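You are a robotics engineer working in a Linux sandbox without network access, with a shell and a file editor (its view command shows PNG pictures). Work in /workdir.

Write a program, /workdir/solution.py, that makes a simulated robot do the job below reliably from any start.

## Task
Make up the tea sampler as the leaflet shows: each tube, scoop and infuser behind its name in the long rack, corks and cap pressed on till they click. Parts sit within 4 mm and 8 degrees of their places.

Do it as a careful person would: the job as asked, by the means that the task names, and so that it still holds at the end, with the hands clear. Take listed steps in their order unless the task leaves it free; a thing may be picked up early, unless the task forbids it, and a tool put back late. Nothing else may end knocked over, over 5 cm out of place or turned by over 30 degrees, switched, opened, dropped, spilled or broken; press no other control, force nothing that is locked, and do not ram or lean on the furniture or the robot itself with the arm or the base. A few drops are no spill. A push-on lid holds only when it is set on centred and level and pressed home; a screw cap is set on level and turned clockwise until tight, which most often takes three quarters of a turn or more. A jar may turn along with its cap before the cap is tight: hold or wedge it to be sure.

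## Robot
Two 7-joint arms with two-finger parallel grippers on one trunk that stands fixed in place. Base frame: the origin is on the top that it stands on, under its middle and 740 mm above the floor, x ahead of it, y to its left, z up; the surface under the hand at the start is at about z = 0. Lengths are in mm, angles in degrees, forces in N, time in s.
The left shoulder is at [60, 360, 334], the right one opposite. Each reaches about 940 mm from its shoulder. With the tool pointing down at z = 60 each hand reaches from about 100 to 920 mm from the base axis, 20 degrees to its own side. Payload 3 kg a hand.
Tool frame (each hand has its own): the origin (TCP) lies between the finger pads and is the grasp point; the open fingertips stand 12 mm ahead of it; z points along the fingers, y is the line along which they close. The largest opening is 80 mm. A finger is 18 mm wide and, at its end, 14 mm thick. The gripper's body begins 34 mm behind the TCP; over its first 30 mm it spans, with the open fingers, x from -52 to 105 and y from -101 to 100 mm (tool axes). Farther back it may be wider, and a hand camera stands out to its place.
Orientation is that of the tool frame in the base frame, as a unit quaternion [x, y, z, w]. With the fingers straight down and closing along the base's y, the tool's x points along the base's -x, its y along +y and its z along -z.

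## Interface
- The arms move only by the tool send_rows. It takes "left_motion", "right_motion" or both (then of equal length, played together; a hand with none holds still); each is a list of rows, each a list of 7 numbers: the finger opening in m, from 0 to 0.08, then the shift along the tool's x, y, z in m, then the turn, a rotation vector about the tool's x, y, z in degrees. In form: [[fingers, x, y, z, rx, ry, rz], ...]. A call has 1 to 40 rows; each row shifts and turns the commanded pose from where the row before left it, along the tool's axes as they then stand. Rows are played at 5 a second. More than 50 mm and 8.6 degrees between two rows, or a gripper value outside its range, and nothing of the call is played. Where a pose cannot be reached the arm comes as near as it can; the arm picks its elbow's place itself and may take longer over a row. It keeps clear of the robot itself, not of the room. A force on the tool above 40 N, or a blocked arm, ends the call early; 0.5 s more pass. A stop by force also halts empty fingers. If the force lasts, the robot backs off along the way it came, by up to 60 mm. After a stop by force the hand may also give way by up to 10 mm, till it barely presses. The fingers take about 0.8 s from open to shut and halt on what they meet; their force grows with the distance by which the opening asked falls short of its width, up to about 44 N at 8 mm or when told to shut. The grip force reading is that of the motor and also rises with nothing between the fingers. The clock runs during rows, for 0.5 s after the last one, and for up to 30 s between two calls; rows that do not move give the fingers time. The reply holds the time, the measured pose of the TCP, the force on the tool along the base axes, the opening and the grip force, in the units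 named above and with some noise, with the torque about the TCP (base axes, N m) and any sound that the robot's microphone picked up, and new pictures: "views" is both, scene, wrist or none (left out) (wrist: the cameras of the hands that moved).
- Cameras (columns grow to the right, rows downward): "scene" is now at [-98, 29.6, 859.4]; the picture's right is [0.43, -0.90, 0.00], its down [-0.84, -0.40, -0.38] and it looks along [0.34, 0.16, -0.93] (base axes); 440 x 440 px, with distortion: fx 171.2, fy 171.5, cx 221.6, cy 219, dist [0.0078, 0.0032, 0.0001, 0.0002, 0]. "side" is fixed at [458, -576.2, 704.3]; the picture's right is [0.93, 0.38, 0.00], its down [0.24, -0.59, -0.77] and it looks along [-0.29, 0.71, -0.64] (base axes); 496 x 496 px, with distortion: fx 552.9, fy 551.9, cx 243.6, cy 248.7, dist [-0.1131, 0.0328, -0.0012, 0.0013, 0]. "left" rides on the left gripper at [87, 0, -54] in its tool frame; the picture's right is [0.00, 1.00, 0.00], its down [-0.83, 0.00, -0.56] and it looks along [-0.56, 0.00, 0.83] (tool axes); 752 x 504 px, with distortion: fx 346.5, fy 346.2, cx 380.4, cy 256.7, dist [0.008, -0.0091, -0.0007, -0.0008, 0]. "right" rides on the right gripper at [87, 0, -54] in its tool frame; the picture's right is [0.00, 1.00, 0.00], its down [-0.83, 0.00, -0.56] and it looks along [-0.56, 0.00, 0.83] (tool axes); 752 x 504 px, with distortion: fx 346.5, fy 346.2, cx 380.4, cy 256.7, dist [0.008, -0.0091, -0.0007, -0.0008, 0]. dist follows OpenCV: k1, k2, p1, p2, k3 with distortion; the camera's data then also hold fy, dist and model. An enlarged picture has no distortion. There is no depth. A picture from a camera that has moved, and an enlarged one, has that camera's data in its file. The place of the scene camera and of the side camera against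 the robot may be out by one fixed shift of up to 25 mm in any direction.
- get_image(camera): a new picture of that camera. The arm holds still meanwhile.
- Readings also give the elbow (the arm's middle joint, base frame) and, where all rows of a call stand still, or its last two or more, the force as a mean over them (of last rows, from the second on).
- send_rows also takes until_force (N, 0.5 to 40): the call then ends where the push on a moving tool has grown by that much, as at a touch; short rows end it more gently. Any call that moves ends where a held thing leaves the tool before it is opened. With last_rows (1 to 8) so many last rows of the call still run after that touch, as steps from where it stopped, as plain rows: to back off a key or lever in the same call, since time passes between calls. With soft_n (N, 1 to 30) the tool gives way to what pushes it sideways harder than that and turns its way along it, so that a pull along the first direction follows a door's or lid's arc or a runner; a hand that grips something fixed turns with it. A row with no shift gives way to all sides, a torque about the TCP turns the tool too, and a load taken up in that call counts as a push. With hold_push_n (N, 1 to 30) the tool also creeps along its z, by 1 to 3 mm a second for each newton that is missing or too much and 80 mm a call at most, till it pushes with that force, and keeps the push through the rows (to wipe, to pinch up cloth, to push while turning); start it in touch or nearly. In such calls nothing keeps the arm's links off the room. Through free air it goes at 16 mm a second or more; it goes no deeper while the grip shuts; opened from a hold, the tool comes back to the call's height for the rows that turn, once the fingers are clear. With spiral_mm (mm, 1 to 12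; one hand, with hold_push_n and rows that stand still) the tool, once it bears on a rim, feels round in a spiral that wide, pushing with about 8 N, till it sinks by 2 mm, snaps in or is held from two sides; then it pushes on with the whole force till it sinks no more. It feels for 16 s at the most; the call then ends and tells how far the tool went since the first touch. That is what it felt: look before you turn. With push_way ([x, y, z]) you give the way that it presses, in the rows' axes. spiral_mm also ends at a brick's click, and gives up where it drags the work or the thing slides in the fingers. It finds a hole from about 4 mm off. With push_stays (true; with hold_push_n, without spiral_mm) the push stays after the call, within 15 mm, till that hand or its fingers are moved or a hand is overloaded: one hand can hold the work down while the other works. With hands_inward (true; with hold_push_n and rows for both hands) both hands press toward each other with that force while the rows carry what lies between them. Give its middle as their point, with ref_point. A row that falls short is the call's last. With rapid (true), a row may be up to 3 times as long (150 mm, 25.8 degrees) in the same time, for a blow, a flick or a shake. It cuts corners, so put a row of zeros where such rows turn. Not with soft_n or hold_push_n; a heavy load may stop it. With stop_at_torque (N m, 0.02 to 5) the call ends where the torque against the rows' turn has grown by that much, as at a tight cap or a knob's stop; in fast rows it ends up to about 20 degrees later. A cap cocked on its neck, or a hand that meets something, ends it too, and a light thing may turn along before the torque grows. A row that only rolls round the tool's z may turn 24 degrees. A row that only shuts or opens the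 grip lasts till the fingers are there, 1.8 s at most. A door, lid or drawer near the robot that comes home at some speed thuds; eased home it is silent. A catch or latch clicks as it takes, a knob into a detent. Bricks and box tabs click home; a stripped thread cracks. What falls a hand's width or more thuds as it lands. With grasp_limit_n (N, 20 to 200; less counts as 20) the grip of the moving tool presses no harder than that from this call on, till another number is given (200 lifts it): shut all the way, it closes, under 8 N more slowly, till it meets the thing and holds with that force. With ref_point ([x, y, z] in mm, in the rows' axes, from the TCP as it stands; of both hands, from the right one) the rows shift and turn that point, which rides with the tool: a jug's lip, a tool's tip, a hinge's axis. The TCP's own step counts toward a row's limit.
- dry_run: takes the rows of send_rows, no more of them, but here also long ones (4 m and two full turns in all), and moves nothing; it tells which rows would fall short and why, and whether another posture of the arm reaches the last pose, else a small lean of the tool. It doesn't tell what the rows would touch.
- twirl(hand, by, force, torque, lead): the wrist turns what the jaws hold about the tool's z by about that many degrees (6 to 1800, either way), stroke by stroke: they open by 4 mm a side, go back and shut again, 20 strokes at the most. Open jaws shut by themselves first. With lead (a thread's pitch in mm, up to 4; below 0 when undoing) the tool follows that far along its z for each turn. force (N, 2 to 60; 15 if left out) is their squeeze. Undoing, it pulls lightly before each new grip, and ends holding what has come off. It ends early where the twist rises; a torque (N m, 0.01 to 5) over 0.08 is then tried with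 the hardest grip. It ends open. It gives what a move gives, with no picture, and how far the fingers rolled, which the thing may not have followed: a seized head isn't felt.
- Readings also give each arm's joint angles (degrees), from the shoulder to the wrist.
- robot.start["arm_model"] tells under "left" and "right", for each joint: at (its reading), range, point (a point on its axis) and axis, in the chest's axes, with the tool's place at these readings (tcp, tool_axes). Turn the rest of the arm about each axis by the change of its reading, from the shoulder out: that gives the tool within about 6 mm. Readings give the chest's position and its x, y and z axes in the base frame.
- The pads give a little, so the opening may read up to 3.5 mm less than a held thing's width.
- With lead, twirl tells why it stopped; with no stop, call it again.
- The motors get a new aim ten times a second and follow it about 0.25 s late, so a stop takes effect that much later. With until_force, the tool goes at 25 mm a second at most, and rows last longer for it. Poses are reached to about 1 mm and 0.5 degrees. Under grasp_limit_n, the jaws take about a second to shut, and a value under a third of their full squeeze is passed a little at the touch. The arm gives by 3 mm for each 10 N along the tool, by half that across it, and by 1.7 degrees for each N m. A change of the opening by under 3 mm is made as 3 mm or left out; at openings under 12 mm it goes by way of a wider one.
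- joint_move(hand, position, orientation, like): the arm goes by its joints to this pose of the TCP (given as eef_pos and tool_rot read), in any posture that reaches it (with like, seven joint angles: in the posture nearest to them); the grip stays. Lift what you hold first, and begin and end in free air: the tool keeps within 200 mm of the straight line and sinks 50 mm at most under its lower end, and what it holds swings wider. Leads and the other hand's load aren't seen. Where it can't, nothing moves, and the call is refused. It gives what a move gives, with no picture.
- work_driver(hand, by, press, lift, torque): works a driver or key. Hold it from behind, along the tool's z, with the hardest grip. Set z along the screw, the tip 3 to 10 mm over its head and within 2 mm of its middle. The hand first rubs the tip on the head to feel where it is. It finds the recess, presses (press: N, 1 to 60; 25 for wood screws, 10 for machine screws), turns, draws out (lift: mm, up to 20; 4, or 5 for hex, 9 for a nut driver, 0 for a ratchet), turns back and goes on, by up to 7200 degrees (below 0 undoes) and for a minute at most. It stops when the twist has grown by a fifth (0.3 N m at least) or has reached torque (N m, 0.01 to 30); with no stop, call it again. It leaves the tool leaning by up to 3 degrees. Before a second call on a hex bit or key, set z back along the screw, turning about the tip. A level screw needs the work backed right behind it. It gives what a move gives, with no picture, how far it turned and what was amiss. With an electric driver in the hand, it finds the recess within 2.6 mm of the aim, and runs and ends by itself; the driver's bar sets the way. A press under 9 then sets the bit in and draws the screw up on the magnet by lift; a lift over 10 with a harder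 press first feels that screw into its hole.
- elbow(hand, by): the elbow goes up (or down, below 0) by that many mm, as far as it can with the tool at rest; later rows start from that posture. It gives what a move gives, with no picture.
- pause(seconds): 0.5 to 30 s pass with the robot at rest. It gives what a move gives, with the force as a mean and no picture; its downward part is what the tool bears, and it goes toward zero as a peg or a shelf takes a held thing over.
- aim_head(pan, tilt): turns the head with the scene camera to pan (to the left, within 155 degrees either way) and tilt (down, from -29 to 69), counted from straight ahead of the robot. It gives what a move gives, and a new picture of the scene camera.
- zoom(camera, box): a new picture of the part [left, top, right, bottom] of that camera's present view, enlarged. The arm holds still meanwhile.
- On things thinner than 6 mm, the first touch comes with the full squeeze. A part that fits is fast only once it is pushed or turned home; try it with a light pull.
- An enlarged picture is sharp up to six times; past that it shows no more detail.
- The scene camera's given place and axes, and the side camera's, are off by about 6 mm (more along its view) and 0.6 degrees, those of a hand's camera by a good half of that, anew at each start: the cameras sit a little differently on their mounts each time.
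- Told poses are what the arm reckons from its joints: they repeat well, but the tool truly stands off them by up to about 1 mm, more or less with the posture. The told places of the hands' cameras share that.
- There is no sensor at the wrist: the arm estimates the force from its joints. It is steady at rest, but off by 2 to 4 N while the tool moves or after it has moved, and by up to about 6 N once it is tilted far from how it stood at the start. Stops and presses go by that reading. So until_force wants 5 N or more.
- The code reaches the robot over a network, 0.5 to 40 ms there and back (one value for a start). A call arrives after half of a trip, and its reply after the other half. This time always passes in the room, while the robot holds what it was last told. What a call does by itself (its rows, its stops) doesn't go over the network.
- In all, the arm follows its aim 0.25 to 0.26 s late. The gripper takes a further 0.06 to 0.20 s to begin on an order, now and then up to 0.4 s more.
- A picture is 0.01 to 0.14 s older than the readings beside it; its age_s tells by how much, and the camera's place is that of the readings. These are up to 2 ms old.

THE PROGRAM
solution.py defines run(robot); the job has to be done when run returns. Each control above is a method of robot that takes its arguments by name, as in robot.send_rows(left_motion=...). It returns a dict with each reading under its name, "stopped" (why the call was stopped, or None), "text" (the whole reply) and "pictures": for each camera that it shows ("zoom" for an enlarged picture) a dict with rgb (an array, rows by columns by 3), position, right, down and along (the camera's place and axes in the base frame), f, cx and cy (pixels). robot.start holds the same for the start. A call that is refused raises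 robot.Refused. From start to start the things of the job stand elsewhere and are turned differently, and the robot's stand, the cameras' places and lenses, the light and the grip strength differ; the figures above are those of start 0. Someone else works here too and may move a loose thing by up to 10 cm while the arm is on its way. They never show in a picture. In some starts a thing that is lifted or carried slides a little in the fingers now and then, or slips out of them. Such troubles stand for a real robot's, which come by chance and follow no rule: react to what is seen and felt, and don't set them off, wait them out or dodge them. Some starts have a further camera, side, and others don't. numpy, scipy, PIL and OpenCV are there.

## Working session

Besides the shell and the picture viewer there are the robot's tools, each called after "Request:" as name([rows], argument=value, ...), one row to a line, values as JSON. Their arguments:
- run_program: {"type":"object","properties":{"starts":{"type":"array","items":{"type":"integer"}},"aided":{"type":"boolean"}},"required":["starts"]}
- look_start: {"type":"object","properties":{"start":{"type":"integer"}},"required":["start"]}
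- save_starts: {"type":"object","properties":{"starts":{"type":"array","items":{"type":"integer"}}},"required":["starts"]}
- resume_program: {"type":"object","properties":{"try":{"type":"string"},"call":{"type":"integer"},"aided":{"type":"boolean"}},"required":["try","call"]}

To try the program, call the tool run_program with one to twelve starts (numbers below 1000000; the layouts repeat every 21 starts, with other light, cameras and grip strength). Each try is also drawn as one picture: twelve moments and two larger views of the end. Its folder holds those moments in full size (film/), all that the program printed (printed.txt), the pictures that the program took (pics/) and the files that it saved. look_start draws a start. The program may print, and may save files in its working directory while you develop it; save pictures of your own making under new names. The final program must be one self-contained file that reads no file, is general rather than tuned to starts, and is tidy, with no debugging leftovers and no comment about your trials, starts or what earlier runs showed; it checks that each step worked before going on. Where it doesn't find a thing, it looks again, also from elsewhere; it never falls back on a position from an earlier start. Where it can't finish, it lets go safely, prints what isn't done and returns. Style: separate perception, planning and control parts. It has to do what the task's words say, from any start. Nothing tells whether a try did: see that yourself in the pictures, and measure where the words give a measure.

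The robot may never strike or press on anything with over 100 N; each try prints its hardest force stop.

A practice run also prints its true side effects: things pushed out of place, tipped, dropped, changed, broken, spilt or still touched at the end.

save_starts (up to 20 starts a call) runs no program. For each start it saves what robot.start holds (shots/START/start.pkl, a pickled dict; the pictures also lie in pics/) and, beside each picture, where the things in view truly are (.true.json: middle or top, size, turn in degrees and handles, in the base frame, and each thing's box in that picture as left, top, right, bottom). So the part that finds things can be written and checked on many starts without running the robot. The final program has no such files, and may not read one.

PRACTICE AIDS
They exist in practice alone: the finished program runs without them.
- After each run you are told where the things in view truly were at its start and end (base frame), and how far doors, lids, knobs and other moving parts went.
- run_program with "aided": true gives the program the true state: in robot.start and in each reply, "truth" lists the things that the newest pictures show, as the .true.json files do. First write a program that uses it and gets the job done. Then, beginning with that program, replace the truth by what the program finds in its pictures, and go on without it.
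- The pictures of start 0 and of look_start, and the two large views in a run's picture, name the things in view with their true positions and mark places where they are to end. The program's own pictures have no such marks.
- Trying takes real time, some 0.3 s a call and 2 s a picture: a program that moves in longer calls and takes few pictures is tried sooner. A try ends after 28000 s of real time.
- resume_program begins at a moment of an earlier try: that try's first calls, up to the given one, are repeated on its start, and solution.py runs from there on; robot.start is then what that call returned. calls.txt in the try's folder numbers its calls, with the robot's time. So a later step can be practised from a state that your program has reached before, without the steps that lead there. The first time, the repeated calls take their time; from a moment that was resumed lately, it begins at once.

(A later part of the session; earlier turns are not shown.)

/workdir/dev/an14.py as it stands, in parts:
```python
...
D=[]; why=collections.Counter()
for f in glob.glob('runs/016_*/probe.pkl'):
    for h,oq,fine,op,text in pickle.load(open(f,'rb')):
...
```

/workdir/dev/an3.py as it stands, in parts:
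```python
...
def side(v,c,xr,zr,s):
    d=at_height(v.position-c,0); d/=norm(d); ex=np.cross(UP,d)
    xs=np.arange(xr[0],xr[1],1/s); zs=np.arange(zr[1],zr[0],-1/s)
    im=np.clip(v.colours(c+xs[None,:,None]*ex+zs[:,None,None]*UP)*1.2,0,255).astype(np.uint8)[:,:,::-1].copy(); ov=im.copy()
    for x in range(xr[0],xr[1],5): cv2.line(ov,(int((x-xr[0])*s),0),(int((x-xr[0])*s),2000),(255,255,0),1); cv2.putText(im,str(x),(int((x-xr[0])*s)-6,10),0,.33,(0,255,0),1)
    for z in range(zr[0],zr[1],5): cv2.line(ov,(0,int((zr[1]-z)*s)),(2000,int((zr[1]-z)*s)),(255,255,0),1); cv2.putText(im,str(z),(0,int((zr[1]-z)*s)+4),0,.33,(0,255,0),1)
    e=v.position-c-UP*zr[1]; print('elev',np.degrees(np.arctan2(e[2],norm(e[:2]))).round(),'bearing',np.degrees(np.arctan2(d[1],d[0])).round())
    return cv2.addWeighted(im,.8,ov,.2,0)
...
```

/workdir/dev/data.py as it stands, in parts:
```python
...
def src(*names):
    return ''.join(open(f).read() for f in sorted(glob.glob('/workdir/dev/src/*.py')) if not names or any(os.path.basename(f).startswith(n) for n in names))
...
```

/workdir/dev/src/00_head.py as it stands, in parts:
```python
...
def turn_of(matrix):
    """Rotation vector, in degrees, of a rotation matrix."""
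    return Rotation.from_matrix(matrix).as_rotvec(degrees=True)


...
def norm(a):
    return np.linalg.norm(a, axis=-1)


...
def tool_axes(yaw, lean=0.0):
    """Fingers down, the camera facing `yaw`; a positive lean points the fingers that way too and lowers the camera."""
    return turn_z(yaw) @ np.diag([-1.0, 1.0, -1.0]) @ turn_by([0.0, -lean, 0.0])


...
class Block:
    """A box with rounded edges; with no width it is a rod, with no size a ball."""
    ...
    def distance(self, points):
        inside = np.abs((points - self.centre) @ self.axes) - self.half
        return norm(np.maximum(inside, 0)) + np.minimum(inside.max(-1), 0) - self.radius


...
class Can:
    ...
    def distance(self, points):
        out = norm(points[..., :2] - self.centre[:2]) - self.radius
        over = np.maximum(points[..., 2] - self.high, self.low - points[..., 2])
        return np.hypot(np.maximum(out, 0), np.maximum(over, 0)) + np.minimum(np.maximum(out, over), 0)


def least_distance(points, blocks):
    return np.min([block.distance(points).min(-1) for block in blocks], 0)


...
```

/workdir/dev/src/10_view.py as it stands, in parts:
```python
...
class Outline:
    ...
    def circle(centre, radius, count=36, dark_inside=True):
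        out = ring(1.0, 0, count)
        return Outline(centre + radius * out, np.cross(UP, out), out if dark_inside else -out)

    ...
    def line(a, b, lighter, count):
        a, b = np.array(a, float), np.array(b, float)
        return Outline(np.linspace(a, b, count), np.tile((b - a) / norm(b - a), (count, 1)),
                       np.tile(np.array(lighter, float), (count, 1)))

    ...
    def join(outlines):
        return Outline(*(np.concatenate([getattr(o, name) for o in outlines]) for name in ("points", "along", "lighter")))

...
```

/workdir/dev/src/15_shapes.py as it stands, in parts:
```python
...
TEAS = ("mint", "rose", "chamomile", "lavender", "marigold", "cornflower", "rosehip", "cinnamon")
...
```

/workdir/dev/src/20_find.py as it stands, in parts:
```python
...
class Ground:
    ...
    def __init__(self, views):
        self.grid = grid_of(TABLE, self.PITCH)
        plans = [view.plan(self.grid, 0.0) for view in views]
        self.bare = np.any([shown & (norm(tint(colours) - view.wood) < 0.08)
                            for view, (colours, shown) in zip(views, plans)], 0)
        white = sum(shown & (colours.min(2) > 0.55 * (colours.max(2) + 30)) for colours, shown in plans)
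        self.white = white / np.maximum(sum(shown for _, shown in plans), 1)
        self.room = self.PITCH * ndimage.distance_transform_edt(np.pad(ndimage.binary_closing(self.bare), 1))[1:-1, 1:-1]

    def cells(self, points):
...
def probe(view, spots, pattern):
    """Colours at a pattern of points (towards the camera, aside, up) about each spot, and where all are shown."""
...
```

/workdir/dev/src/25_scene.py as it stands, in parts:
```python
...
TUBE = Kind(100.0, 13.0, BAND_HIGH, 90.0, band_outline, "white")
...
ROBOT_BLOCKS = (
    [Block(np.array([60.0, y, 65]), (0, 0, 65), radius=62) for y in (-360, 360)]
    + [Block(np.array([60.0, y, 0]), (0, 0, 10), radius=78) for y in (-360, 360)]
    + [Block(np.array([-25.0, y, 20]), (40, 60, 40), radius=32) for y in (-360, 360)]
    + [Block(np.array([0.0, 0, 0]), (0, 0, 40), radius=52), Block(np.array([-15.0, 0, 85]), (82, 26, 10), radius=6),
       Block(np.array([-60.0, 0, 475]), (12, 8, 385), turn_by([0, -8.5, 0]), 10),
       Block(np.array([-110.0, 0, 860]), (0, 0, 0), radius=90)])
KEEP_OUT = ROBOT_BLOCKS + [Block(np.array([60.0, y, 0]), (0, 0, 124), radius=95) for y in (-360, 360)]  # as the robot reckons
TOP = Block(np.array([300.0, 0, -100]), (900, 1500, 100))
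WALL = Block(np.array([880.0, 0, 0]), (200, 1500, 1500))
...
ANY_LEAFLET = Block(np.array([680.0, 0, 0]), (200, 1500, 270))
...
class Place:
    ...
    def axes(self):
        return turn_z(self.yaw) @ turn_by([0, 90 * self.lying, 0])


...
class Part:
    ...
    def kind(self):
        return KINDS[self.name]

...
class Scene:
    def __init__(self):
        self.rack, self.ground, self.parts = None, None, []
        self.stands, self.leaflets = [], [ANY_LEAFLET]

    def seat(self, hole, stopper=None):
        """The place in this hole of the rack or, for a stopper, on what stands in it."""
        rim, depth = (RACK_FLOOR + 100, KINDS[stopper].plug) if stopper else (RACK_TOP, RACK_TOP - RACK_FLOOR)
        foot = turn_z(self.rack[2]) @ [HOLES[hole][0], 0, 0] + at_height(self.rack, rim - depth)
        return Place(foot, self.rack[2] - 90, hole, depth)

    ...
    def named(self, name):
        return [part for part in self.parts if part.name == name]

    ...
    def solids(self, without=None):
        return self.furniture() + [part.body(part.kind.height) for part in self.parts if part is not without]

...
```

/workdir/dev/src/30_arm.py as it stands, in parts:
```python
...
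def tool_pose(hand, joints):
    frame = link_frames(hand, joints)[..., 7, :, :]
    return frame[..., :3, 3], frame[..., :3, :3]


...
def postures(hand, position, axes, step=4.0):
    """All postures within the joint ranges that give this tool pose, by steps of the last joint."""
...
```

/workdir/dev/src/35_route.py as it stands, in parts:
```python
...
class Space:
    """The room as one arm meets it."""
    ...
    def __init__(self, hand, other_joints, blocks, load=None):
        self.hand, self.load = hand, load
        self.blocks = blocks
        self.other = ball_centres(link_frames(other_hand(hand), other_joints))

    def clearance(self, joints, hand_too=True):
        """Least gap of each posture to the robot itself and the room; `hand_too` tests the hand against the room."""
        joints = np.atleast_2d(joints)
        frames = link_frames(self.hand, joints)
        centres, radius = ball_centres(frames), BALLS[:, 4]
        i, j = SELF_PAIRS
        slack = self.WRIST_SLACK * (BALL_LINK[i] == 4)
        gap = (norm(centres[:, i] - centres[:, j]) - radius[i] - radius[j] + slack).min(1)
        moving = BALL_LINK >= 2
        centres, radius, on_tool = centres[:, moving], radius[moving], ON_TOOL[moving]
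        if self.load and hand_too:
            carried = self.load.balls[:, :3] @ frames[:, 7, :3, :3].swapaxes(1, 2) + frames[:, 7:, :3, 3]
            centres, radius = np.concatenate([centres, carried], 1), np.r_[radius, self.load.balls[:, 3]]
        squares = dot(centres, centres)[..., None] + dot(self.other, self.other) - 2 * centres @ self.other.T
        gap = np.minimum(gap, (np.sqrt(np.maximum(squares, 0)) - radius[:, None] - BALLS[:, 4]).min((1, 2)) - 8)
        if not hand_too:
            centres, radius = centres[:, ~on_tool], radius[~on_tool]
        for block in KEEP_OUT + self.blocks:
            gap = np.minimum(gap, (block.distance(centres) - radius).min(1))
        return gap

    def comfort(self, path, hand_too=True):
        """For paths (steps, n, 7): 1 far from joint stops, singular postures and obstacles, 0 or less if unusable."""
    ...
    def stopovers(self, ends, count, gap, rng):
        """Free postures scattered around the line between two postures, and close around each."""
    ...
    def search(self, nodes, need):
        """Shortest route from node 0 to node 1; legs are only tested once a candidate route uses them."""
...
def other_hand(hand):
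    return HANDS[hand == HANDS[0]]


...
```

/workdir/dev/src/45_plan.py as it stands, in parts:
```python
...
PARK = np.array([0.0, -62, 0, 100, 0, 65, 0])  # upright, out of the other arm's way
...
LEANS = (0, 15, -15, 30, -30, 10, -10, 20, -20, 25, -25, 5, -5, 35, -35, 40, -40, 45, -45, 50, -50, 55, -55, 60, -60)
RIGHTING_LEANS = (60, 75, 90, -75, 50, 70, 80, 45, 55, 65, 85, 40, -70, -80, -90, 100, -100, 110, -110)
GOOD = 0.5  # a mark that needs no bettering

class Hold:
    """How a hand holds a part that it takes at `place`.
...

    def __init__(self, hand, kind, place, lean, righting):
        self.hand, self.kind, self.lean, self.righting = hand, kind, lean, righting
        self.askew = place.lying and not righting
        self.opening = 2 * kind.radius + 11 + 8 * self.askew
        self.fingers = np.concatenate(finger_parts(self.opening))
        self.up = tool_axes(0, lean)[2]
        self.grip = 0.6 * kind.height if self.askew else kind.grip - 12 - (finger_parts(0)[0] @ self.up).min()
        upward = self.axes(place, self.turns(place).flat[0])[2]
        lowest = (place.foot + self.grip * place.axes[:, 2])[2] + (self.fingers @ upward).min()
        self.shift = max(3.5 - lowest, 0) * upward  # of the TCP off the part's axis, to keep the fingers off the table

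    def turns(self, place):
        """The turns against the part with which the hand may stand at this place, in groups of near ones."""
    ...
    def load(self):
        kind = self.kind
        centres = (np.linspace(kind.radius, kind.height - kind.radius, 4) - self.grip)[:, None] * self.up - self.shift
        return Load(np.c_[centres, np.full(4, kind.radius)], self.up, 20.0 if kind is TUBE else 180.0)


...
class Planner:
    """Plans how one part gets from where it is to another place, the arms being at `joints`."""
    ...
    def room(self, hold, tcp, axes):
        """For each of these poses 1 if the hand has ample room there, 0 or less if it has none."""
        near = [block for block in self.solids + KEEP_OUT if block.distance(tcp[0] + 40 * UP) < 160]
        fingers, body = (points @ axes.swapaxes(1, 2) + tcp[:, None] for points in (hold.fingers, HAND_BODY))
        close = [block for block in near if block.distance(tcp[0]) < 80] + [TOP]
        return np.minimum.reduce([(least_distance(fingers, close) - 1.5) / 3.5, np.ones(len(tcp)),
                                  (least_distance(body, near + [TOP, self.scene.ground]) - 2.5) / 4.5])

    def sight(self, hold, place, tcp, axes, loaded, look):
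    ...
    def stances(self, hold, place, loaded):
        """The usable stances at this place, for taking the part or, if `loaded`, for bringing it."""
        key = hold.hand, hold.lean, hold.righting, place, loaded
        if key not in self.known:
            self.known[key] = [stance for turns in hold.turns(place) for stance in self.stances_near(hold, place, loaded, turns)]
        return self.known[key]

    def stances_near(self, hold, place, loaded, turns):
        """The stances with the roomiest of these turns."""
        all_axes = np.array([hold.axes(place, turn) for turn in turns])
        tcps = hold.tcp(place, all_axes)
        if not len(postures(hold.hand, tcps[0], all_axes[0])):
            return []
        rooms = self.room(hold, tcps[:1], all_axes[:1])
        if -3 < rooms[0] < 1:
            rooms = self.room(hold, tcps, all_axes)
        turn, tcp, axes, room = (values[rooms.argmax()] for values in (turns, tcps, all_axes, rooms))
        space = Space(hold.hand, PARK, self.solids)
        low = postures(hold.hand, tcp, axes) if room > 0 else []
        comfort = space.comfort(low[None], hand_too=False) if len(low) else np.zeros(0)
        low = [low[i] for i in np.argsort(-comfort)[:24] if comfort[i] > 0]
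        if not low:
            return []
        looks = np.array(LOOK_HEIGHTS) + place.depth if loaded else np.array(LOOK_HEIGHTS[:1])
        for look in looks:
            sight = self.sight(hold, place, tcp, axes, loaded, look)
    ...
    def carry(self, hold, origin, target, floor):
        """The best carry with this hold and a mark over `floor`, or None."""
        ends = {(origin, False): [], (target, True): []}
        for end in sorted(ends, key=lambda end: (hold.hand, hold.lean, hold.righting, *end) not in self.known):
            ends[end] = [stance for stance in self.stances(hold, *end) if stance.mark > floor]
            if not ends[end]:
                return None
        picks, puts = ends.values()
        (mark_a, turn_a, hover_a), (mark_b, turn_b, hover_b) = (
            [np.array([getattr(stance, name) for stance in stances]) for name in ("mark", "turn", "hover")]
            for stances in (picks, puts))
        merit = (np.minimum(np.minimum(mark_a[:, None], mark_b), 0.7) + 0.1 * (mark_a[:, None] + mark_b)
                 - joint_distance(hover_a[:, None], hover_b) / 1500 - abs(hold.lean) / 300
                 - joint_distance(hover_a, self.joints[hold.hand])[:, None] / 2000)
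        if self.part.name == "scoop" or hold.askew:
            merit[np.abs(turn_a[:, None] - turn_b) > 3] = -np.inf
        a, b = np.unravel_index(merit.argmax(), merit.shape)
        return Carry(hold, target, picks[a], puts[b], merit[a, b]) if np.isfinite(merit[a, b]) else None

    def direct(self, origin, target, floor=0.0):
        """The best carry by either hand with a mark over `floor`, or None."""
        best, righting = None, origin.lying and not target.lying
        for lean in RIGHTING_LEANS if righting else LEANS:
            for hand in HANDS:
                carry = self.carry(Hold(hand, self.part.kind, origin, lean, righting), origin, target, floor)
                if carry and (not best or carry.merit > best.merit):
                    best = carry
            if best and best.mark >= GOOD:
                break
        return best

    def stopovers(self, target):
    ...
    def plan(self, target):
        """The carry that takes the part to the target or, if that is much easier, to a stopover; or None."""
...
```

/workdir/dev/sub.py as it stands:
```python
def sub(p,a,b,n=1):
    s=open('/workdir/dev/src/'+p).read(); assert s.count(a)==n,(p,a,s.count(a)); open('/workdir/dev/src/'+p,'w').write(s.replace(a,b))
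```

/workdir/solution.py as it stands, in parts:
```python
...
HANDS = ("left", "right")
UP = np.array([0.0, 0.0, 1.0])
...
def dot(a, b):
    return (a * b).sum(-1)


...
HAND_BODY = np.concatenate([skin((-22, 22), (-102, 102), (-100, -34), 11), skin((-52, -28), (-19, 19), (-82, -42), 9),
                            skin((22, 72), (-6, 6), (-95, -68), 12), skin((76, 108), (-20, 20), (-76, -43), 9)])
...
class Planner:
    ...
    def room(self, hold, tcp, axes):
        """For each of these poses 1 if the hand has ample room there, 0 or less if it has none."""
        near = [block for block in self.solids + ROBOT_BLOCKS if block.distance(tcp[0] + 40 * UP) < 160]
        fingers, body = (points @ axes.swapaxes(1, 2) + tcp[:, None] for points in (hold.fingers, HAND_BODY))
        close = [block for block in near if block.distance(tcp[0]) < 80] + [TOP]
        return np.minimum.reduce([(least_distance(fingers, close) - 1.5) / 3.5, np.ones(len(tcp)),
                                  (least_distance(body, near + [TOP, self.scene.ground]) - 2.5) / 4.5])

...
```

```bash
cd /workdir && cat > dev/an21.py <<'E'
import sys,re,collections; sys.path.insert(0,'dev')
from data import *
exec(src()); np.set_printoptions(precision=1,suppress=True,linewidth=200)
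P=[];A=[];OP=[];SH=[];own=[]
for f in glob.glob('runs/016_*/probe.pkl'):
    for h,oq,fine,op,text in pickle.load(open(f,'rb')):
        m=re.search(r'\(row (\d+): ([^;]*); short by ([\d.]+) mm and ([\d.]+)',text)
        if not m or 'body' not in m.group(2) or int(m.group(1))<2: continue
        k=int(m.group(1)); sh=float(m.group(3)); p,a=tool_pose(h,fine[k-1]); p0,_=tool_pose(h,fine[k-2]); SH.append((sh,float(m.group(4))))
        if abs(p[1])<150: continue
        p=p+(p0-p)*min(sh/5,1.5); s=np.array([1,np.sign(p[1]),1]); P.append(p*s); A.append(a*s[:,None]); OP.append(op); own.append((h=='left')==(p[1]>0))
P=np.array(P);A=np.array(A);OP=np.array(OP);own=np.array(own); print(sorted(collections.Counter(SH).items())[:30])
def gaps(x,K=7):
    B=x[3:].reshape(K,4); B=np.r_[B,B*[1,-1,1,1]]; C=np.tile(B[:,:3],(len(P),1,1)); C[:,0,1]+=x[2]*(OP*500-17.5); C[:,K,1]-=x[2]*(OP*500-17.5)
    c=C@A.swapaxes(1,2)+P[:,None]
    return Block(np.array([60+x[0],360,0]),(0,0,x[1]),radius=80).distance(c)-B[:,3]
best=[]
rng=np.random.default_rng(0)
for k in range(16):
    B0=np.array([[0,36,-12,43],[0,0,0,30],[0,80,-51,45],[0,30,-60,45],[97,0,-66,33],[-30,0,-60,35],[0,75,-118,40]],float)+rng.normal(size=(7,4))*[6,6,6,2]
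    x0=np.r_[0,124,.5,B0.ravel()]
    r=least_squares(lambda x:np.r_[gaps(x).min(1),.01*(x-x0)],x0,loss='cauchy',f_scale=2); best.append((r.cost,r.x))
for c,x in sorted(best,key=lambda b:b[0])[:1]:
    g=gaps(x); print(round(c),x[:3],np.percentile(g.min(1),[0,5,25,50,75,95,100])); w=g.argmin(1)%7
    for j in range(7): print(x[3:].reshape(7,4)[j],(w==j).sum(),np.percentile(g.min(1)[w==j],[0,10,50,90,100]) if (w==j).any() else '')
    b=np.degrees(np.arctan2(P[:,1]-360,P[:,0]-60))
    for lo in range(-120,120,30):
        m=(b>=lo)&(b<lo+30); print(lo,[np.median(g.min(1)[m&(own==o)]).round(1) for o in (0,1) if (m&(own==o)).any()],end=' | ')
E
python3 dev/an21.py
```

```text
[((3.0, 0.0), 68), ((4.0, 0.0), 136), ((5.0, 0.0), 91), ((6.0, 0.0), 127), ((7.0, 0.0), 72), ((8.0, 0.0), 28)]
723 [  0.3 130.9   1.3] [-22.2  -7.3  -1.9   0.    1.7   7.3  66.3]
[ 1.1 32.5  0.5 37.4] 74 [-13.4  -7.3   0.2   7.7  66.3]
[-5.1  4.9  1.5 28.4] 0 
[ -0.3  79.4 -51.3  48.2] 145 [-11.8  -3.2  -0.1   3.   43.9]
[  5.7  34.3 -58.6  47.3] 0 
[ 94.1  -3.7 -65.9  38.2] 96 [-22.2  -6.1   0.1   2.8  16.6]
[ -9.2  -0.1 -72.9  74.3] 27 [-12.1  -6.8  -0.1   2.5  33.2]
[ -11.6   79.6 -117.8   39. ] 19 [-6.9 -2.8  0.2  5.6  6.3]
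-120 [np.float64(-0.7)] | -90 [np.float64(-0.0), np.float64(1.4)] | -60 [np.float64(0.5), np.float64(0.5)] | -30 [np.float64(-0.0), np.float64(0.3)] | 0 [np.float64(-0.9), np.float64(-2.5)] | 30 [np.float64(-8.0)] | 60 [np.float64(-6.9)] | 90 [] | 
```

```bash
cd /workdir && cat > dev/why.py <<'E'
import sys,time; sys.path.insert(0,'dev')
from data import *
exec(src()); np.set_printoptions(precision=0,suppress=True,linewidth=200)
for f in sys.argv[1:]:
    sc,part,target=pickle.load(open(f,'rb'))
    print(f[10:],part.place.foot,part.place.lying and round(part.place.yaw),'->',target.foot,'rack',sc.rack)
    n=int(f.split('_')[1])+21; s0=pickle.load(open('dev/sc%d.pkl'%n,'rb')); p0=min(s0.parts,key=lambda p:norm(p.place.foot-part.place.foot))
    for nm,s,p,pl,ld in (('pick',sc,part,part.place,False),('early',s0,p0,p0.place,False))+((('put',sc,part,target,True),) if part.name=='scoop' else ()):
        P=Planner(s,p,{h:PARK for h in HANDS})
        for h in HANDS:
            o=[]
            for l in sorted(LEANS):
                if abs(l)<20: continue
                H=Hold(h,p.kind,p.place,l,False); S=P.stances(H,pl,ld)
                if S: o.append('%d:%.2f'%(l,max(s.mark for s in S)))
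            print('   ',nm,h[0],' '.join(o))
E
python3 dev/why.py /tmp/hard_*
```

```text
0_cork_11.pkl [ 96. 231.   0.] False -> [205. 235. 101.] rack [203. 181. -93.]
    pick l 
    pick r 
    early l 
    early r 20:0.44 25:0.50 30:0.21
11_cork_12.pkl [135. 240.  -0.] False -> [245. 301. 101.] rack [246. 319. -93.]
    pick l 
    pick r 
    early l 
    early r 20:0.58 25:0.60 30:0.16
12_cork_8.pkl [167. 398.  -0.] False -> [263. 229. 101.] rack [266. 104. -89.]
    pick l 
    pick r 
    early l 
    early r 
13_scoop_17.pkl [355. 479.   6.] False -> [250. 281.  12.] rack [276. 120. -81.]
    pick l -60:1.00 -55:1.00 -50:1.00 -45:1.00 -40:1.00 -35:1.00 -30:1.00 -25:1.00 -20:1.00 20:1.00 25:1.00 30:1.00 35:1.00 40:1.00 45:1.00 50:1.00 55:1.00 60:1.00
    pick r -60:0.89 -55:0.79 -50:0.64 -45:0.60 -40:0.89 -35:0.70 -30:0.17 30:0.17 35:0.70 40:0.89 45:0.88 50:0.83 55:0.69
    early l -60:1.00 -55:1.00 -50:1.00 -45:1.00 -40:1.00 -35:1.00 -30:1.00 -25:1.00 -20:1.00 20:1.00 25:1.00 30:1.00 35:1.00 40:1.00 45:1.00 50:1.00 55:1.00 60:1.00
    early r -55:0.63 -50:0.57 -45:0.86 -40:0.73 -35:0.65 -30:0.17 30:0.04 35:0.65 40:0.80 45:1.00 50:1.00 55:0.00
    put l -60:0.12 -55:0.06 55:0.11
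    put r -35:0.17 -30:0.20 -25:0.57 -20:0.73 20:0.87 25:0.88 30:0.53
19_cap_18.pkl [ 125. -265.   -0.] False -> [283. 129. 103.] rack [260. -33.  82.]
    pick l 
    pick r 
    early l 
    early r 
3_cork_10.pkl [160. 270.  -0.] False -> [261. 374. 101.] rack [260. 320. -90.]
    pick l 
    pick r 
    early l 
    early r 
6_cork_15.pkl [ 170. -348.    0.] False -> [ 271. -107.  101.] rack [266.  19. -88.]
    pick l 
    pick r 
    early l 
    early r 
```

```bash
cd /workdir && cat > dev/why4.py <<'E'
import sys,time; sys.path.insert(0,'dev')
from data import *
exec(src()); np.set_printoptions(precision=1,suppress=True,linewidth=200)
for f in sys.argv[1:]:
    sc,part,target=pickle.load(open(f,'rb'))
    n=int(f.split('_')[1])+21; s=pickle.load(open('dev/sc%d.pkl'%n,'rb')); p=min(s.parts,key=lambda p:norm(p.place.foot-part.place.foot))
    print(f[10:],p.place.foot,'near',[(q.name,(q.middle-p.middle)[:2].round().tolist()) for q in s.parts if 0<norm((q.middle-p.middle)[:2])<150])
    P=Planner(s,p,{h:PARK for h in HANDS}); solids=[b for b in P.solids if b.distance(p.middle)<200]+[s.ground]; K=KEEP_OUT[-2:]
    for back,up in ((0,0),(0,6),(4,3),(8,-3)):
        R=[]
        for l in range(-70,50,5):
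            H=Hold('left',p.kind,p.place,l,False); T=np.arange(-180,180,3.); A=np.array([H.axes(p.place,t) for t in T])
            fw=A[:,:,2]*[1,1,0]; fw/=np.maximum(norm(fw),1e-6)[:,None]
            tcp=H.tcp(p.place,A)-back*fw+up*UP
            F,B=(x@A.swapaxes(1,2)+tcp[:,None] for x in (H.fingers,HAND_BODY))
            g=np.c_[least_distance(F,K)-8,least_distance(B[:,:],K),least_distance(B,solids)]
            m=np.minimum(g[:,:2].min(1)+4,2*(g[:,2]-2))
            for i in np.argsort(-m)[:2]:
                c=[]
                for h in HANDS:
                    Q=postures(h,tcp[i],A[i]); c.append(Space(h,PARK,P.solids).comfort(Q[None],False).max() if len(Q) else -9)
                if max(c)>0: R.append((round(m[i],1),l,T[i],g[i],np.round(c,2)))
        print('  ',back,up,*[' '.join(map(str,r))+' |' for r in sorted(R,key=lambda r:-r[0])[:3:2]])
E
python3 dev/why4.py /tmp/hard_{3,6,12,19}_*
```

```text
3_cork_10.pkl [159.5 269.6  -0. ] near [('cork', [-9.0, -131.0]), ('cork', [-22.0, -68.0])]
   0 0 3.1 20 105.0 [5.1 0.2 3.5] [0.9 0.9] | 1.0 20 99.0 [2.6 0.9 2.5] [0.9 0.9] |
   0 6 4.7 20 99.0 [2.6 0.9 4.3] [0.9 0.9] | 3.0 15 132.0 [19.1 -0.5  3.5] [0.8 0.8] |
   4 3 3.6 10 138.0 [25.8 -0.4  9.9] [0.6 0.6] | 3.4 10 135.0 [25.  -0.6  9.9] [0.6 0.6] |
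   8 -3 3.9 10 150.0 [25.5  1.   3.9] [0.7 0.7] | 3.4 5 138.0 [30.7 -0.6 11.7] [0.4 0.4] |
6_cork_15.pkl [ 170.1 -348.1    0. ] near [('marigold', [99.0, -1.0]), ('mint', [102.0, 57.0]), ('cap', [14.0, 143.0])]
   0 0 -14.6 25 162.0 [-14.3 -18.6  -5. ] [0.2 0.2] | -16.7 30 156.0 [-17.9 -14.4  -6.3] [0. 0.] |
   0 6 -13.7 30 159.0 [-16.4 -14.1  -4.9] [0.1 0.1] | -14.9 25 159.0 [-15.9 -18.9   0. ] [0.3 0.3] |
   4 3 -11.3 25 159.0 [-11.9 -15.3  -1.7] [0.2 0.2] | -15.4 20 -132.0 [-18.5 -19.4  -0.5] [0.3 0.3] |
   8 -3 -11.7 25 159.0 [ -8.  -11.6  -3.8] [0.1 0.1] | -12.3 20 159.0 [ -7.4 -16.3   0. ] [0.3 0.3] |
12_cork_8.pkl [167.  398.   -0.2] near [('rose', [132.0, 25.0])]
   0 0 -4.3 30 -147.0 [-6.3 -8.3  3.5] [ 0.4 -9. ] | -4.7 30 -150.0 [-5.1 -7.3 -0.4] [ 0.4 -9. ] |
   0 6 -4.0 30 -150.0 [-5.1 -7.3  0. ] [ 0.3 -9. ] | -7.7 25 -153.0 [ -3.5 -11.7   0.9] [ 0.7 -9. ] |
   4 3 -0.9 30 -147.0 [-2.3 -4.3  1.6] [ 0.3 -9. ] | -2.1 35 -141.0 [-6.1 -0.5  3.1] [ 0. -9.] |
   8 -3 2.8 30 -144.0 [ 0.1 -1.2  3.5] [ 0.3 -9. ] | -1.6 25 -147.0 [ 2.2 -5.6  2.4] [ 0.7 -9. ] |
19_cap_18.pkl [ 125.4 -264.8   -0.5] near []
   0 0 -1.8 -55 60.0 [-2.6 -5.8  2.5] [0.5 0.5] | -2.5 -55 63.0 [-3.5 -6.5  3.3] [0.6 0.6] |
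   0 6 1.0 -60 60.0 [-2.5  5.1  2.5] [0.4 0.4] | -0.9 -55 60.0 [-2.6 -4.9  2.5] [0.7 0.7] |
   4 3 1.9 -55 63.0 [ 0.5 -2.1  6.3] [0.7 0.7] | 0.9 -55 66.0 [-0.4 -3.1  6.3] [0.8 0.8] |
   8 -3 1.3 30 -108.0 [2.  0.7 2.7] [1.  0.4] | 0.3 25 -111.0 [ 4.1 -3.7  5. ] [1.  0.7] |
```

```bash
cd /workdir && sed -i "s/    print(f\[10:\],p.place.foot,'near'/    if os.environ.get('LATE'): s,p=sc,part\n    print(f[10:],p.place.foot,'near'/; s/least_distance(B\[:,:\],K)/(np.min([k.distance(B) for k in K],0)+np.where(HAND_BODY[:,0]>25,7,np.where(HAND_BODY[:,0]<-25,-5,-1))).min(1)/" dev/why4.py && LATE=1 python3 dev/why4.py /tmp/hard_{6,12,19}_*;  python3 dev/why4.py /tmp/hard_3_*
```

```text
6_cork_15.pkl [ 170.1 -348.1    0. ] near [('cap', [14.0, 143.0])]
   0 0 -8.5 -50 6.0 [ -5.4 -12.5  -0.9] [0.2 0.2] | -11.0 -55 -9.0 [-11.1  -5.8  -3.5] [-9.   0.8] |
   0 6 -6.7 -55 -3.0 [-8.6 -2.6 -1.3] [0.4 0.4] | -7.4 -50 9.0 [ -6.4 -11.4   0. ] [0.2 0.2] |
   4 3 -5.3 -50 0.0 [-3.6 -8.7 -0.6] [0.4 0.5] | -9.5 -55 33.0 [-13.5  -4.1  -0.8] [0.1 0.1] |
   8 -3 -8.2 30 156.0 [-10.2 -12.2  -1.9] [0.6 0.5] | -8.7 30 153.0 [-11.8 -12.7   0.8] [0.4 0.5] |
12_cork_8.pkl [167.  398.   -0.2] near []
   0 0 0.8 -55 21.0 [-3.2  0.1  5. ] [ 0.2 -9. ] | -3.8 35 -147.0 [-6.8 -7.8  0.1] [ 0.1 -9. ] |
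   0 6 0.8 -55 21.0 [-3.2  1.4  5. ] [ 0.3 -9. ] | -3.8 35 -147.0 [-6.8 -7.8  2.8] [ 0.1 -9. ] |
   4 3 3.7 -55 24.0 [-0.3  4.4  7.1] [ 0.4 -9. ] | 2.8 -60 27.0 [-1.2 13.8  4.6] [ 0.2 -9. ] |
   8 -3 5.2 -55 27.0 [2.7 6.7 4.6] [ 0.4 -9. ] | 1.4 -50 24.0 [ 3.7 -2.6  5. ] [ 0.6 -9. ] |
19_cap_18.pkl [ 125.4 -264.8   -0.5] near [('scoop', [113.0, 71.0])]
   0 0 -4.7 30 -123.0 [-0.5 -8.6 -0.3] [ 0.4 -0.2] | -9.9 25 -123.0 [  0.1 -13.9   0. ] [0.7 0.3] |
   0 6 -1.8 35 -111.0 [-4.9 -5.8  1.8] [ 0.7 -0.8] | -4.6 30 -123.0 [-0.5 -8.6  0. ] [ 0.5 -0.1] |
   4 3 -2.1 -50 66.0 [-0.4 -6.1  2.5] [0. 0.] | -4.0 30 -117.0 [ 1.7 -5.4  0. ] [ 0.6 -0.2] |
   8 -3 0.6 30 -111.0 [ 3.6 -3.4  2.7] [ 0.7 -0.1] | -4.0 25 -120.0 [ 7.2 -6.2  0. ] [0.6 0.2] |
3_cork_10.pkl [159.5 269.6  -0. ] near [('cork', [-9.0, -131.0]), ('cork', [-22.0, -68.0])]
   0 0 -0.1 20 99.0 [ 2.6 -4.1  2.5] [0.9 0.9] | -3.6 15 99.0 [ 3.2 -7.6  5. ] [0.6 0.6] |
   0 6 -0.1 20 99.0 [ 2.6 -4.1  4.3] [0.9 0.9] | -0.5 20 102.0 [ 3.8 -4.5  4.3] [1. 1.] |
   4 3 -0.1 15 96.0 [ 5.4 -4.1  3.5] [0.7 0.7] | -1.4 10 138.0 [25.8 -5.4  9.9] [0.6 0.6] |
   8 -3 2.6 10 138.0 [29.8 -1.4  3.9] [0.7 0.7] | -1.6 5 138.0 [30.7 -5.6 11.7] [0.4 0.4] |
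```

```bash
cd /workdir && cat >> dev/an21.py <<'E'
print()
B=x[3:].reshape(7,4); B=np.r_[B,B*[1,-1,1,1]]; j=g.argmin(1); c=(A@B[j,:3,None])[...,0]+P; d=c-[60,360,0]
rad=norm(d[:,:2])-B[j,3]; bear=np.degrees(np.arctan2(d[:,1],d[:,0]))
im=np.full((620,1500,3),255,np.uint8); col=[(0,0,255),(0,0,0),(255,0,0),(0,0,0),(0,160,0),(200,0,200),(0,150,200)]
for k in range(len(P)):
    cv2.circle(im,(int(rad[k]*4),int(600-d[k,2]*2.5)),3,col[j[k]%7],-1 if own[k] else 1)
    cv2.circle(im,(int(1100+bear[k]*3),int(300-g.min(1)[k]*10)),3,col[j[k]%7],-1 if own[k] else 1)
for z in range(0,240,50): cv2.putText(im,str(z),(0,600-int(z*2.5)),0,.5,(0,0,0))
for r in range(40,130,20): cv2.putText(im,str(r),(r*4-8,615),0,.5,(0,0,0))
cv2.line(im,(700,300),(1500,300),(0,0,0)); cv2.line(im,(1100,100),(1100,500),(0,0,0)); cv2.imwrite('v/a.png',im)
E
python3 dev/an21.py >/dev/null
```

```text
(no output)
```

View /workdir/v/a.png

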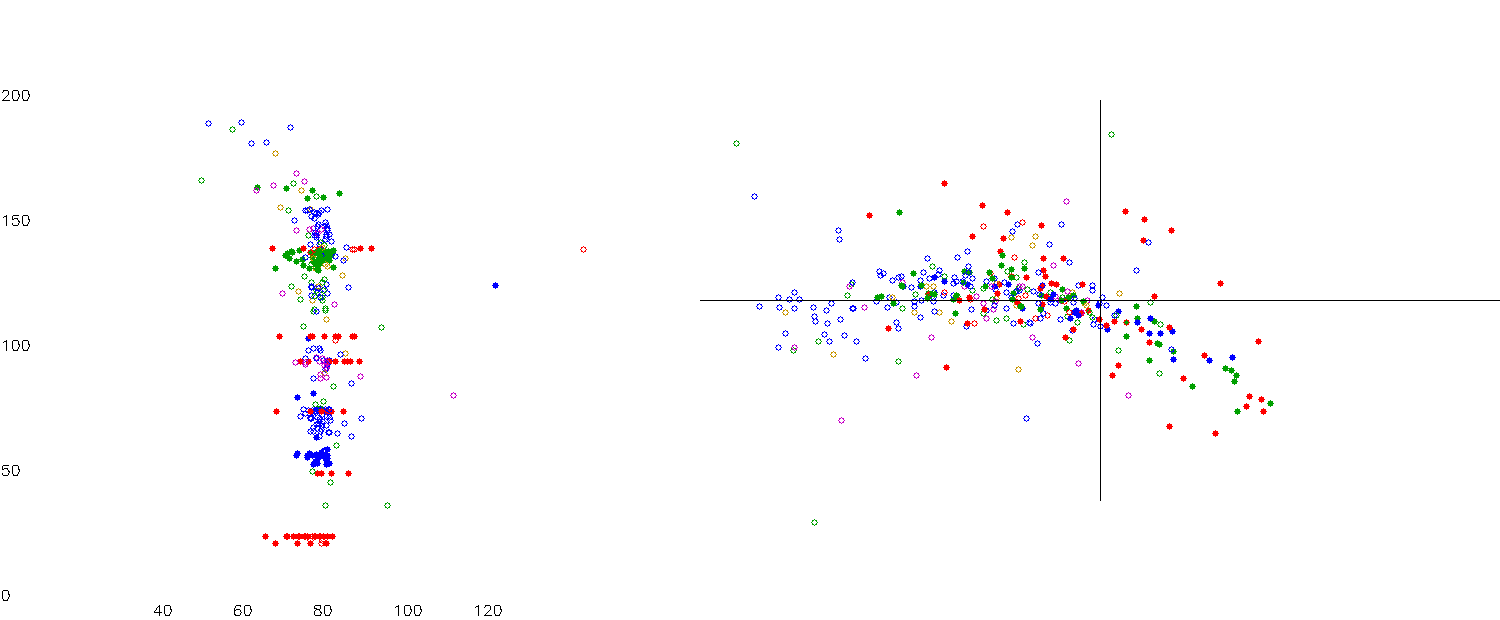

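```bash
cd /workdir && python3 - <<'E'
s=open('dev/an21.py').read(); head=s[:s.index('def gaps')].replace('own=[]','own=[];side=[]').replace('own.append(','side.append(np.sign(p[1])); own.append(').replace('print(sorted(collections.Counter(SH).items())[:30])','side=np.array(side)')
open('dev/an22.py','w').write(head+'''
def seg(c,a,b):
    t=np.clip(dot(c-a,b-a)/dot(b-a,b-a),0,1); return norm(c-a-t[...,None]*(b-a))
K=8
def gaps(x):
    B=x[8:].reshape(K,4); B=np.r_[B,B*[1,-1,1,1]]; C=np.tile(B[:,:3],(len(P),1,1))
    for k in (0,1): C[:,k,1]+=x[6]*(OP*500-17.5); C[:,K+k,1]-=x[6]*(OP*500-17.5)
    c=C@A.swapaxes(1,2)+P[:,None]-[60,360,0]; c[...,1]+=x[7]*side[:,None]
    return seg(c,x[:3],x[3:6])-B[:,3]-80
best=[]
rng=np.random.default_rng(0)
for k in range(24):
    B0=np.array([[0,33,0,37],[0,35,-20,40],[0,80,-51,47],[0,30,-60,45],[95,0,-66,36],[-30,0,-60,40],[0,78,-118,39],[-10,0,-75,60]],float)+rng.normal(size=(K,4))*[6,6,6,2]
    x0=np.r_[5,-8,0,5,-8,130,1,0,B0.ravel()]
    r=least_squares(lambda x:np.r_[gaps(x).min(1),.01*(x-x0)],x0,loss='cauchy',f_scale=1.5); best.append((r.cost,r.x))
for c,x in sorted(best,key=lambda b:b[0])[:2]:
    g=gaps(x); print(round(c),x[:8],np.percentile(g.min(1),[0,5,25,50,75,95,100])); w=g.argmin(1)%K
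    for j in range(K):
        if (w==j).any(): print(x[8:].reshape(K,4)[j],(w==j).sum(),np.percentile(g.min(1)[w==j],[0,10,50,90,100]))
''')
E
python3 dev/an22.py
```

```text
382 [ -1.   -4.3   0.2   7.1  -6.5 122.6   1.7  -0.2] [-18.8  -5.   -1.3   0.    1.1   4.4  68.7]
[ 1.8 37.2 -8.6 37.5] 77 [-7.6 -3.2  0.2  5.6 68.7]
[  0.9  80.5 -49.   41.2] 132 [-9.3 -2.8  0.1  2.  41.4]
[ 84.1   0.  -71.   41.6] 95 [-18.8  -2.9  -0.    2.   19.1]
[-45.9  -7.8 -55.9  28.9] 20 [-7.9 -4.6 -0.1  1.   1.3]
[  -0.5   63.1 -115.3   52.1] 31 [-18.2  -5.2  -0.3   3.2   4.4]
[  -1.4    4.9 -162.1   62.2] 6 [-1.8 -1.2  0.1  1.7  2.7]
383 [ -2.   -4.    0.3   7.4  -6.6 121.9   1.7  -0.2] [-17.7  -4.7  -1.5  -0.    1.1   4.8  69.6]
[ 1.3 41.  -0.2 31.9] 77 [-8.8 -3.6 -0.1  4.1 69.6]
[  1.   81.  -49.1  41. ] 139 [-9.1 -3.1  0.1  2.3 40.9]
[ 85.8   0.  -69.5  39.4] 96 [-17.7  -2.6  -0.    3.   21.1]
[-35.1   8.8 -54.7  37.1] 20 [-10.   -4.5   0.1   0.9   1.1]
[ -13.7   75.5 -118.    35.2] 22 [-9.7 -5.  -0.2  1.3  6.3]
[   2.     3.4 -102.    67.7] 7 [-2.7 -2.4  0.3 15.2 26.4]
```

```bash
cd /workdir && python3 - <<'E'
import pickle,collections,re,glob
C=collections.Counter()
for f in glob.glob('runs/016_*/probe.pkl'):
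    for o in pickle.load(open(f,'rb')): C[re.sub(r'(N, )+','',re.sub(r'-?\d+(\.\d+)?','N',o[-1])).replace('left','H').replace('right','H')[:260]]+=1
for t,c in C.most_common(9): print(c,t)
E
cat > /tmp/e.py <<'E'
import sys; sys.path.insert(0,'/workdir/dev')
from sub import sub
sub('25_scene.py','KEEP_OUT = ROBOT_BLOCKS + [Block(np.array([60.0, y, 0]), (0, 0, 124), radius=95) for y in (-360, 360)]  # as the robot reckons\n',
'''# The robot keeps these balls (x, y, z, radius) about a hand out of a wide zone round the foot of each arm.
ZONES = [Block(np.array([63.0, y, 0]), (0, 0, 123), radius=100) for y in (-354.5, 354.5)]
ZONE_BALLS = np.array([(2, 39, -8, 17.5), (2, -39, -8, 17.5), (1, 80.5, -49, 21), (1, -80.5, -49, 21), (84, 0, -71, 21.5),
                       (-46, 0, -56, 10), (0, 63, -115, 32), (0, -63, -115, 32)])
''')
sub('35_route.py','for block in KEEP_OUT + self.blocks','for block in ROBOT_BLOCKS + ZONES + self.blocks')
sub('45_plan.py','self.solids + KEEP_OUT if block.distance(tcp[0] + 40','self.solids + ROBOT_BLOCKS if block.distance(tcp[0] + 40')
sub('45_plan.py','''        return np.minimum.reduce([(least_distance(fingers, close) - 1.5) / 3.5, np.ones(len(tcp)),
                                  (least_distance(body, near + [TOP, self.scene.ground]) - 2.5) / 4.5])
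''','''        balls = ZONE_BALLS[:, :3] @ axes.swapaxes(1, 2) + tcp[:, None]
        marks = [np.ones(len(tcp)), (least_distance(fingers, close) - 1.5) / 3.5,
                 (least_distance(body, near + [TOP, self.scene.ground]) - 2.5) / 4.5,
                 *(((zone.distance(balls) - ZONE_BALLS[:, 3]).min(1) + 4) / 14 for zone in ZONES)]
        marks += [(norm(turn_of(axes @ its_axes.T)) + norm(tcp - its_tcp) - 5) / 30
                  for hand, its_tcp, its_axes in self.scene.barred if hand == hold.hand]
        return np.min(marks, 0)
''')
sub('25_scene.py','''        self.stands, self.leaflets = [], [ANY_LEAFLET]
''','''        self.stands, self.leaflets = [], [ANY_LEAFLET]
        self.barred = []  # (hand, tcp, axes) that the robot would not go to
''')
sub('45_plan.py','''GOOD = 0.5''','''TIP_HOLDS = ((0, 0), (4, 3), (8, -3))  # mm back and up: a stopper in a tight spot is taken with the very fingertips
GOOD = 0.5''')
sub('45_plan.py','''    def __init__(self, hand, kind, place, lean, righting):
        self.hand, self.kind, self.lean, self.righting = hand, kind, lean, righting
''','''    def __init__(self, hand, kind, place, lean, righting=False, tip=(0, 0)):
        self.hand, self.kind, self.lean, self.righting, self.tip = hand, kind, lean, righting, tip
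        self.key = hand, lean, righting, tip
''')
sub('45_plan.py','''keep the fingers off the table
''','''keep the fingers off the table
        self.shift += np.array([-tip[0] * np.sign(lean), 0, tip[1]]) @ tool_axes(0, lean)
''')
sub('45_plan.py','key = hold.hand, hold.lean, hold.righting, place, loaded','key = hold.key, place, loaded')
sub('45_plan.py','(hold.hand, hold.lean, hold.righting, *end) not in','(hold.key, *end) not in')
sub('45_plan.py','- abs(hold.lean) / 300\n','- abs(hold.lean) / 300 - hold.tip[0] / 60\n')
sub('45_plan.py','''        best, righting = None, origin.lying and not target.lying
        for lean in RIGHTING_LEANS if righting else LEANS:
            for hand in HANDS:
                carry = self.carry(Hold(hand, self.part.kind, origin, lean, righting), origin, target, floor)
                if carry and (not best or carry.merit > best.merit):
                    best = carry
            if best and best.mark >= GOOD:
                break
        return best
''','''        best = None
        for holds in self.holds(origin, origin.lying and not target.lying, not target.hole):
            for carry in filter(None, (self.carry(hold, origin, target, floor) for hold in holds)):
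                if not best or carry.merit > best.merit:
                    best = carry
            if best and best.mark >= GOOD:
                break
        return best

    def holds(self, place, righting, tips_too):
        """Pairs of holds, one for each hand, the plainest first."""
        for tip in TIP_HOLDS if tips_too and self.part.kind.plug and not place.lying else TIP_HOLDS[:1]:
            for lean in RIGHTING_LEANS if righting else LEANS:
                yield [Hold(hand, self.part.kind, place, lean, righting, tip) for hand in HANDS]

    def ease(self):
        """The mark, up to GOOD, of the best way to take the part where it is."""
        best = 0.0
        for holds in self.holds(self.part.place, False, True):
            best = max([best] + [stance.mark for hold in holds for stance in self.stances(hold, self.part.place, False)])
            if best >= GOOD:
                return GOOD
        return best
''')
sub('45_plan.py','''        if not len(postures(hold.hand, tcps[0], all_axes[0])):
            return []
        rooms = self.room(hold, tcps[:1], all_axes[:1])
        if -3 < rooms[0] < 1:
''','''        rooms = self.room(hold, tcps[:1], all_axes[:1])
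        if rooms[0] < -3 or not len(postures(hold.hand, tcps[0], all_axes[0])):
            return []
        if rooms[0] < 1:
''')
sub('20_find.py','''        self.room = self.PITCH * ndimage.distance_transform_edt(np.pad(ndimage.binary_closing(self.bare), 1))[1:-1, 1:-1]
''','''        self.leave_out([])

    def leave_out(self, blocks):
        """Takes what lies round these known things for their shadows, not for obstacles."""
        free = ndimage.binary_closing(self.bare)
        for block in blocks:
            free |= block.distance(np.pad(self.grid, ((0, 0), (0, 0), (0, 1)), constant_values=6.0)) < 22
        self.room = self.PITCH * ndimage.distance_transform_edt(np.pad(free, 1))[1:-1, 1:-1]
''')
E
python3 /tmp/e.py; cat > dev/plan_test.py <<'E'
import sys,time; sys.path.insert(0,'dev')
from data import *
exec(src()); np.set_printoptions(precision=2,suppress=True,linewidth=200)
def load(n):
    sc=pickle.load(open('dev/sc%d.pkl'%n,'rb')); sc.barred=[]
    if len(sc.named('cork'))>8: sc.parts=[p for p in sc.parts if not (p.name=='cork' and p.place.lying)]
    sc.ground.leave_out(sc.solids()[2:]+ROBOT_BLOCKS); return sc
def sim(n):
    sc=load(n); J={h:PARK for h in HANDS}; out=[]; t0=time.time()
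    def do(part,c,end):
        h=c.hold.hand; J[other_hand(h)]=PARK; J[h]=c.put.hover; part.place=c.target
        out.append('%s%s%s%s%s'%(part.name[:2] if part.name!='cork' else 'k',h[0].upper(),c.hold.lean or '',c.hold.tip if c.hold.tip[0] else '','' if c.mark>=.5 else '(%.2f)'%c.mark)+end)
    def move(part,target):
        for k in range(3):
            c=Planner(sc,part,J).plan(target)
            if not c or c.mark<.13: pickle.dump((sc,part,target),open('/tmp/hard_%d_%s_%d.pkl'%(n%21,part.name,len(out)),'wb'))
            if not c: out.append('%s NONE'%part.name[:5]); part.place=target; return
            do(part,c,'' if c.target is target else '>')
            if c.target is target: return
    for part in [p for p in sc.parts if p.kind.plug]:
        c=early_carry(sc,part,J)
        if c: do(part,c,'!')
    for t in TEAS: move(sc.named(t)[0],sc.seat(t))
    corks=sc.named('cork'); D=norm(np.array([c.middle for c in corks])[:,None]-[sc.seat(t).foot for t in TEAS])**2
    for i,j in sorted(zip(*linear_sum_assignment(D)),key=lambda p:p[1]): move(corks[i],sc.seat(TEAS[j],'cork'))
    for t in ('scoop','infuser'): move(sc.named(t)[0],sc.seat(t))
    move(sc.named('cap')[0],sc.seat('infuser','cap'))
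    print(n%21,round(time.time()-t0),' '.join(o for o in out if any(c in o for c in '(!>N')),flush=True)
if __name__=='__main__':
  for n in map(int,sys.argv[1:]): sim(n)
E
cat >> dev/src/45_plan.py <<'E'
def early_carry(scene, stopper, joints):
    """The carry that brings a stopper into the open, if the filled rack would make it harder to take; else None."""
    filled = copy.copy(scene)
    filled.parts = [Part(part.name, scene.seat(part.name)) if part.kind is TUBE or (stopper.name == "cap" and not part.kind.plug)
                    else part for part in scene.parts]
    late = Planner(filled, stopper, joints).ease()
    if late >= GOOD:
        return None
    planner = Planner(scene, stopper, joints)
    return next(filter(None, (planner.direct(stopper.place, place, late + 0.05) for place in planner.stopovers(None))), None)


E
rm -f /tmp/hard_*; export OMP_NUM_THREADS=1; (python3 dev/plan_test.py 21 23 24 27 30  > /tmp/p1.txt 2>&1 &  python3 dev/plan_test.py 32 33 34 40 41 > /tmp/p2.txt 2>&1; wait); cat /tmp/p1.txt /tmp/p2.txt
```

```text
556 H hand would fall short: row N (row N: the arm would meet the robot's body; short by N mm and N degrees; no clear posture reaches the last pose from here)
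141 H hand would fall short: row N (row N: the arm would meet the other arm; short by N mm and N degrees; no clear posture reaches the last pose from here)
100 H hand would fall short: row N (row N: the arm would meet the robot's body; short by N mm and N degrees; no clear posture reaches the last pose from here; it does with the tool turned by [N] degrees about the base axes)
84 every row is in reach
30 H hand would fall short: row N (row N: the arm would meet the other arm; short by N mm and N degrees; no clear posture reaches the last pose from here; it does with the tool turned by [N] degrees about the base axes)
16 H hand would fall short: row N (row N: the arm would meet the other arm; short by N mm and N degrees; another posture of the arm reaches the last pose)
9 H hand would fall short: row N (row N: joint N at its end (N is at the shoulder); short by N mm and N degrees; no clear posture reaches the last pose from here)
6 H hand would fall short: row N (row N: the arm would meet the robot's body; short by N mm and N degrees; another posture of the arm reaches the last pose)
0 126 kR30(4, 3)! kR-30! kL> scL60(0.42)
2 64 kL-55>
3 117 kR30(4, 3)!
6 65 cork NONE
9 88 
11 136 kR20! laL50(0.49) kR-20(0.46)
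12 99 kL-55(4, 3)(0.36)> scL60(0.42)
13 97 kL-45> scL-60(0.20)
19 57 caL-55(4, 3)(0.44)!
20 85 scR5(0.48)
```

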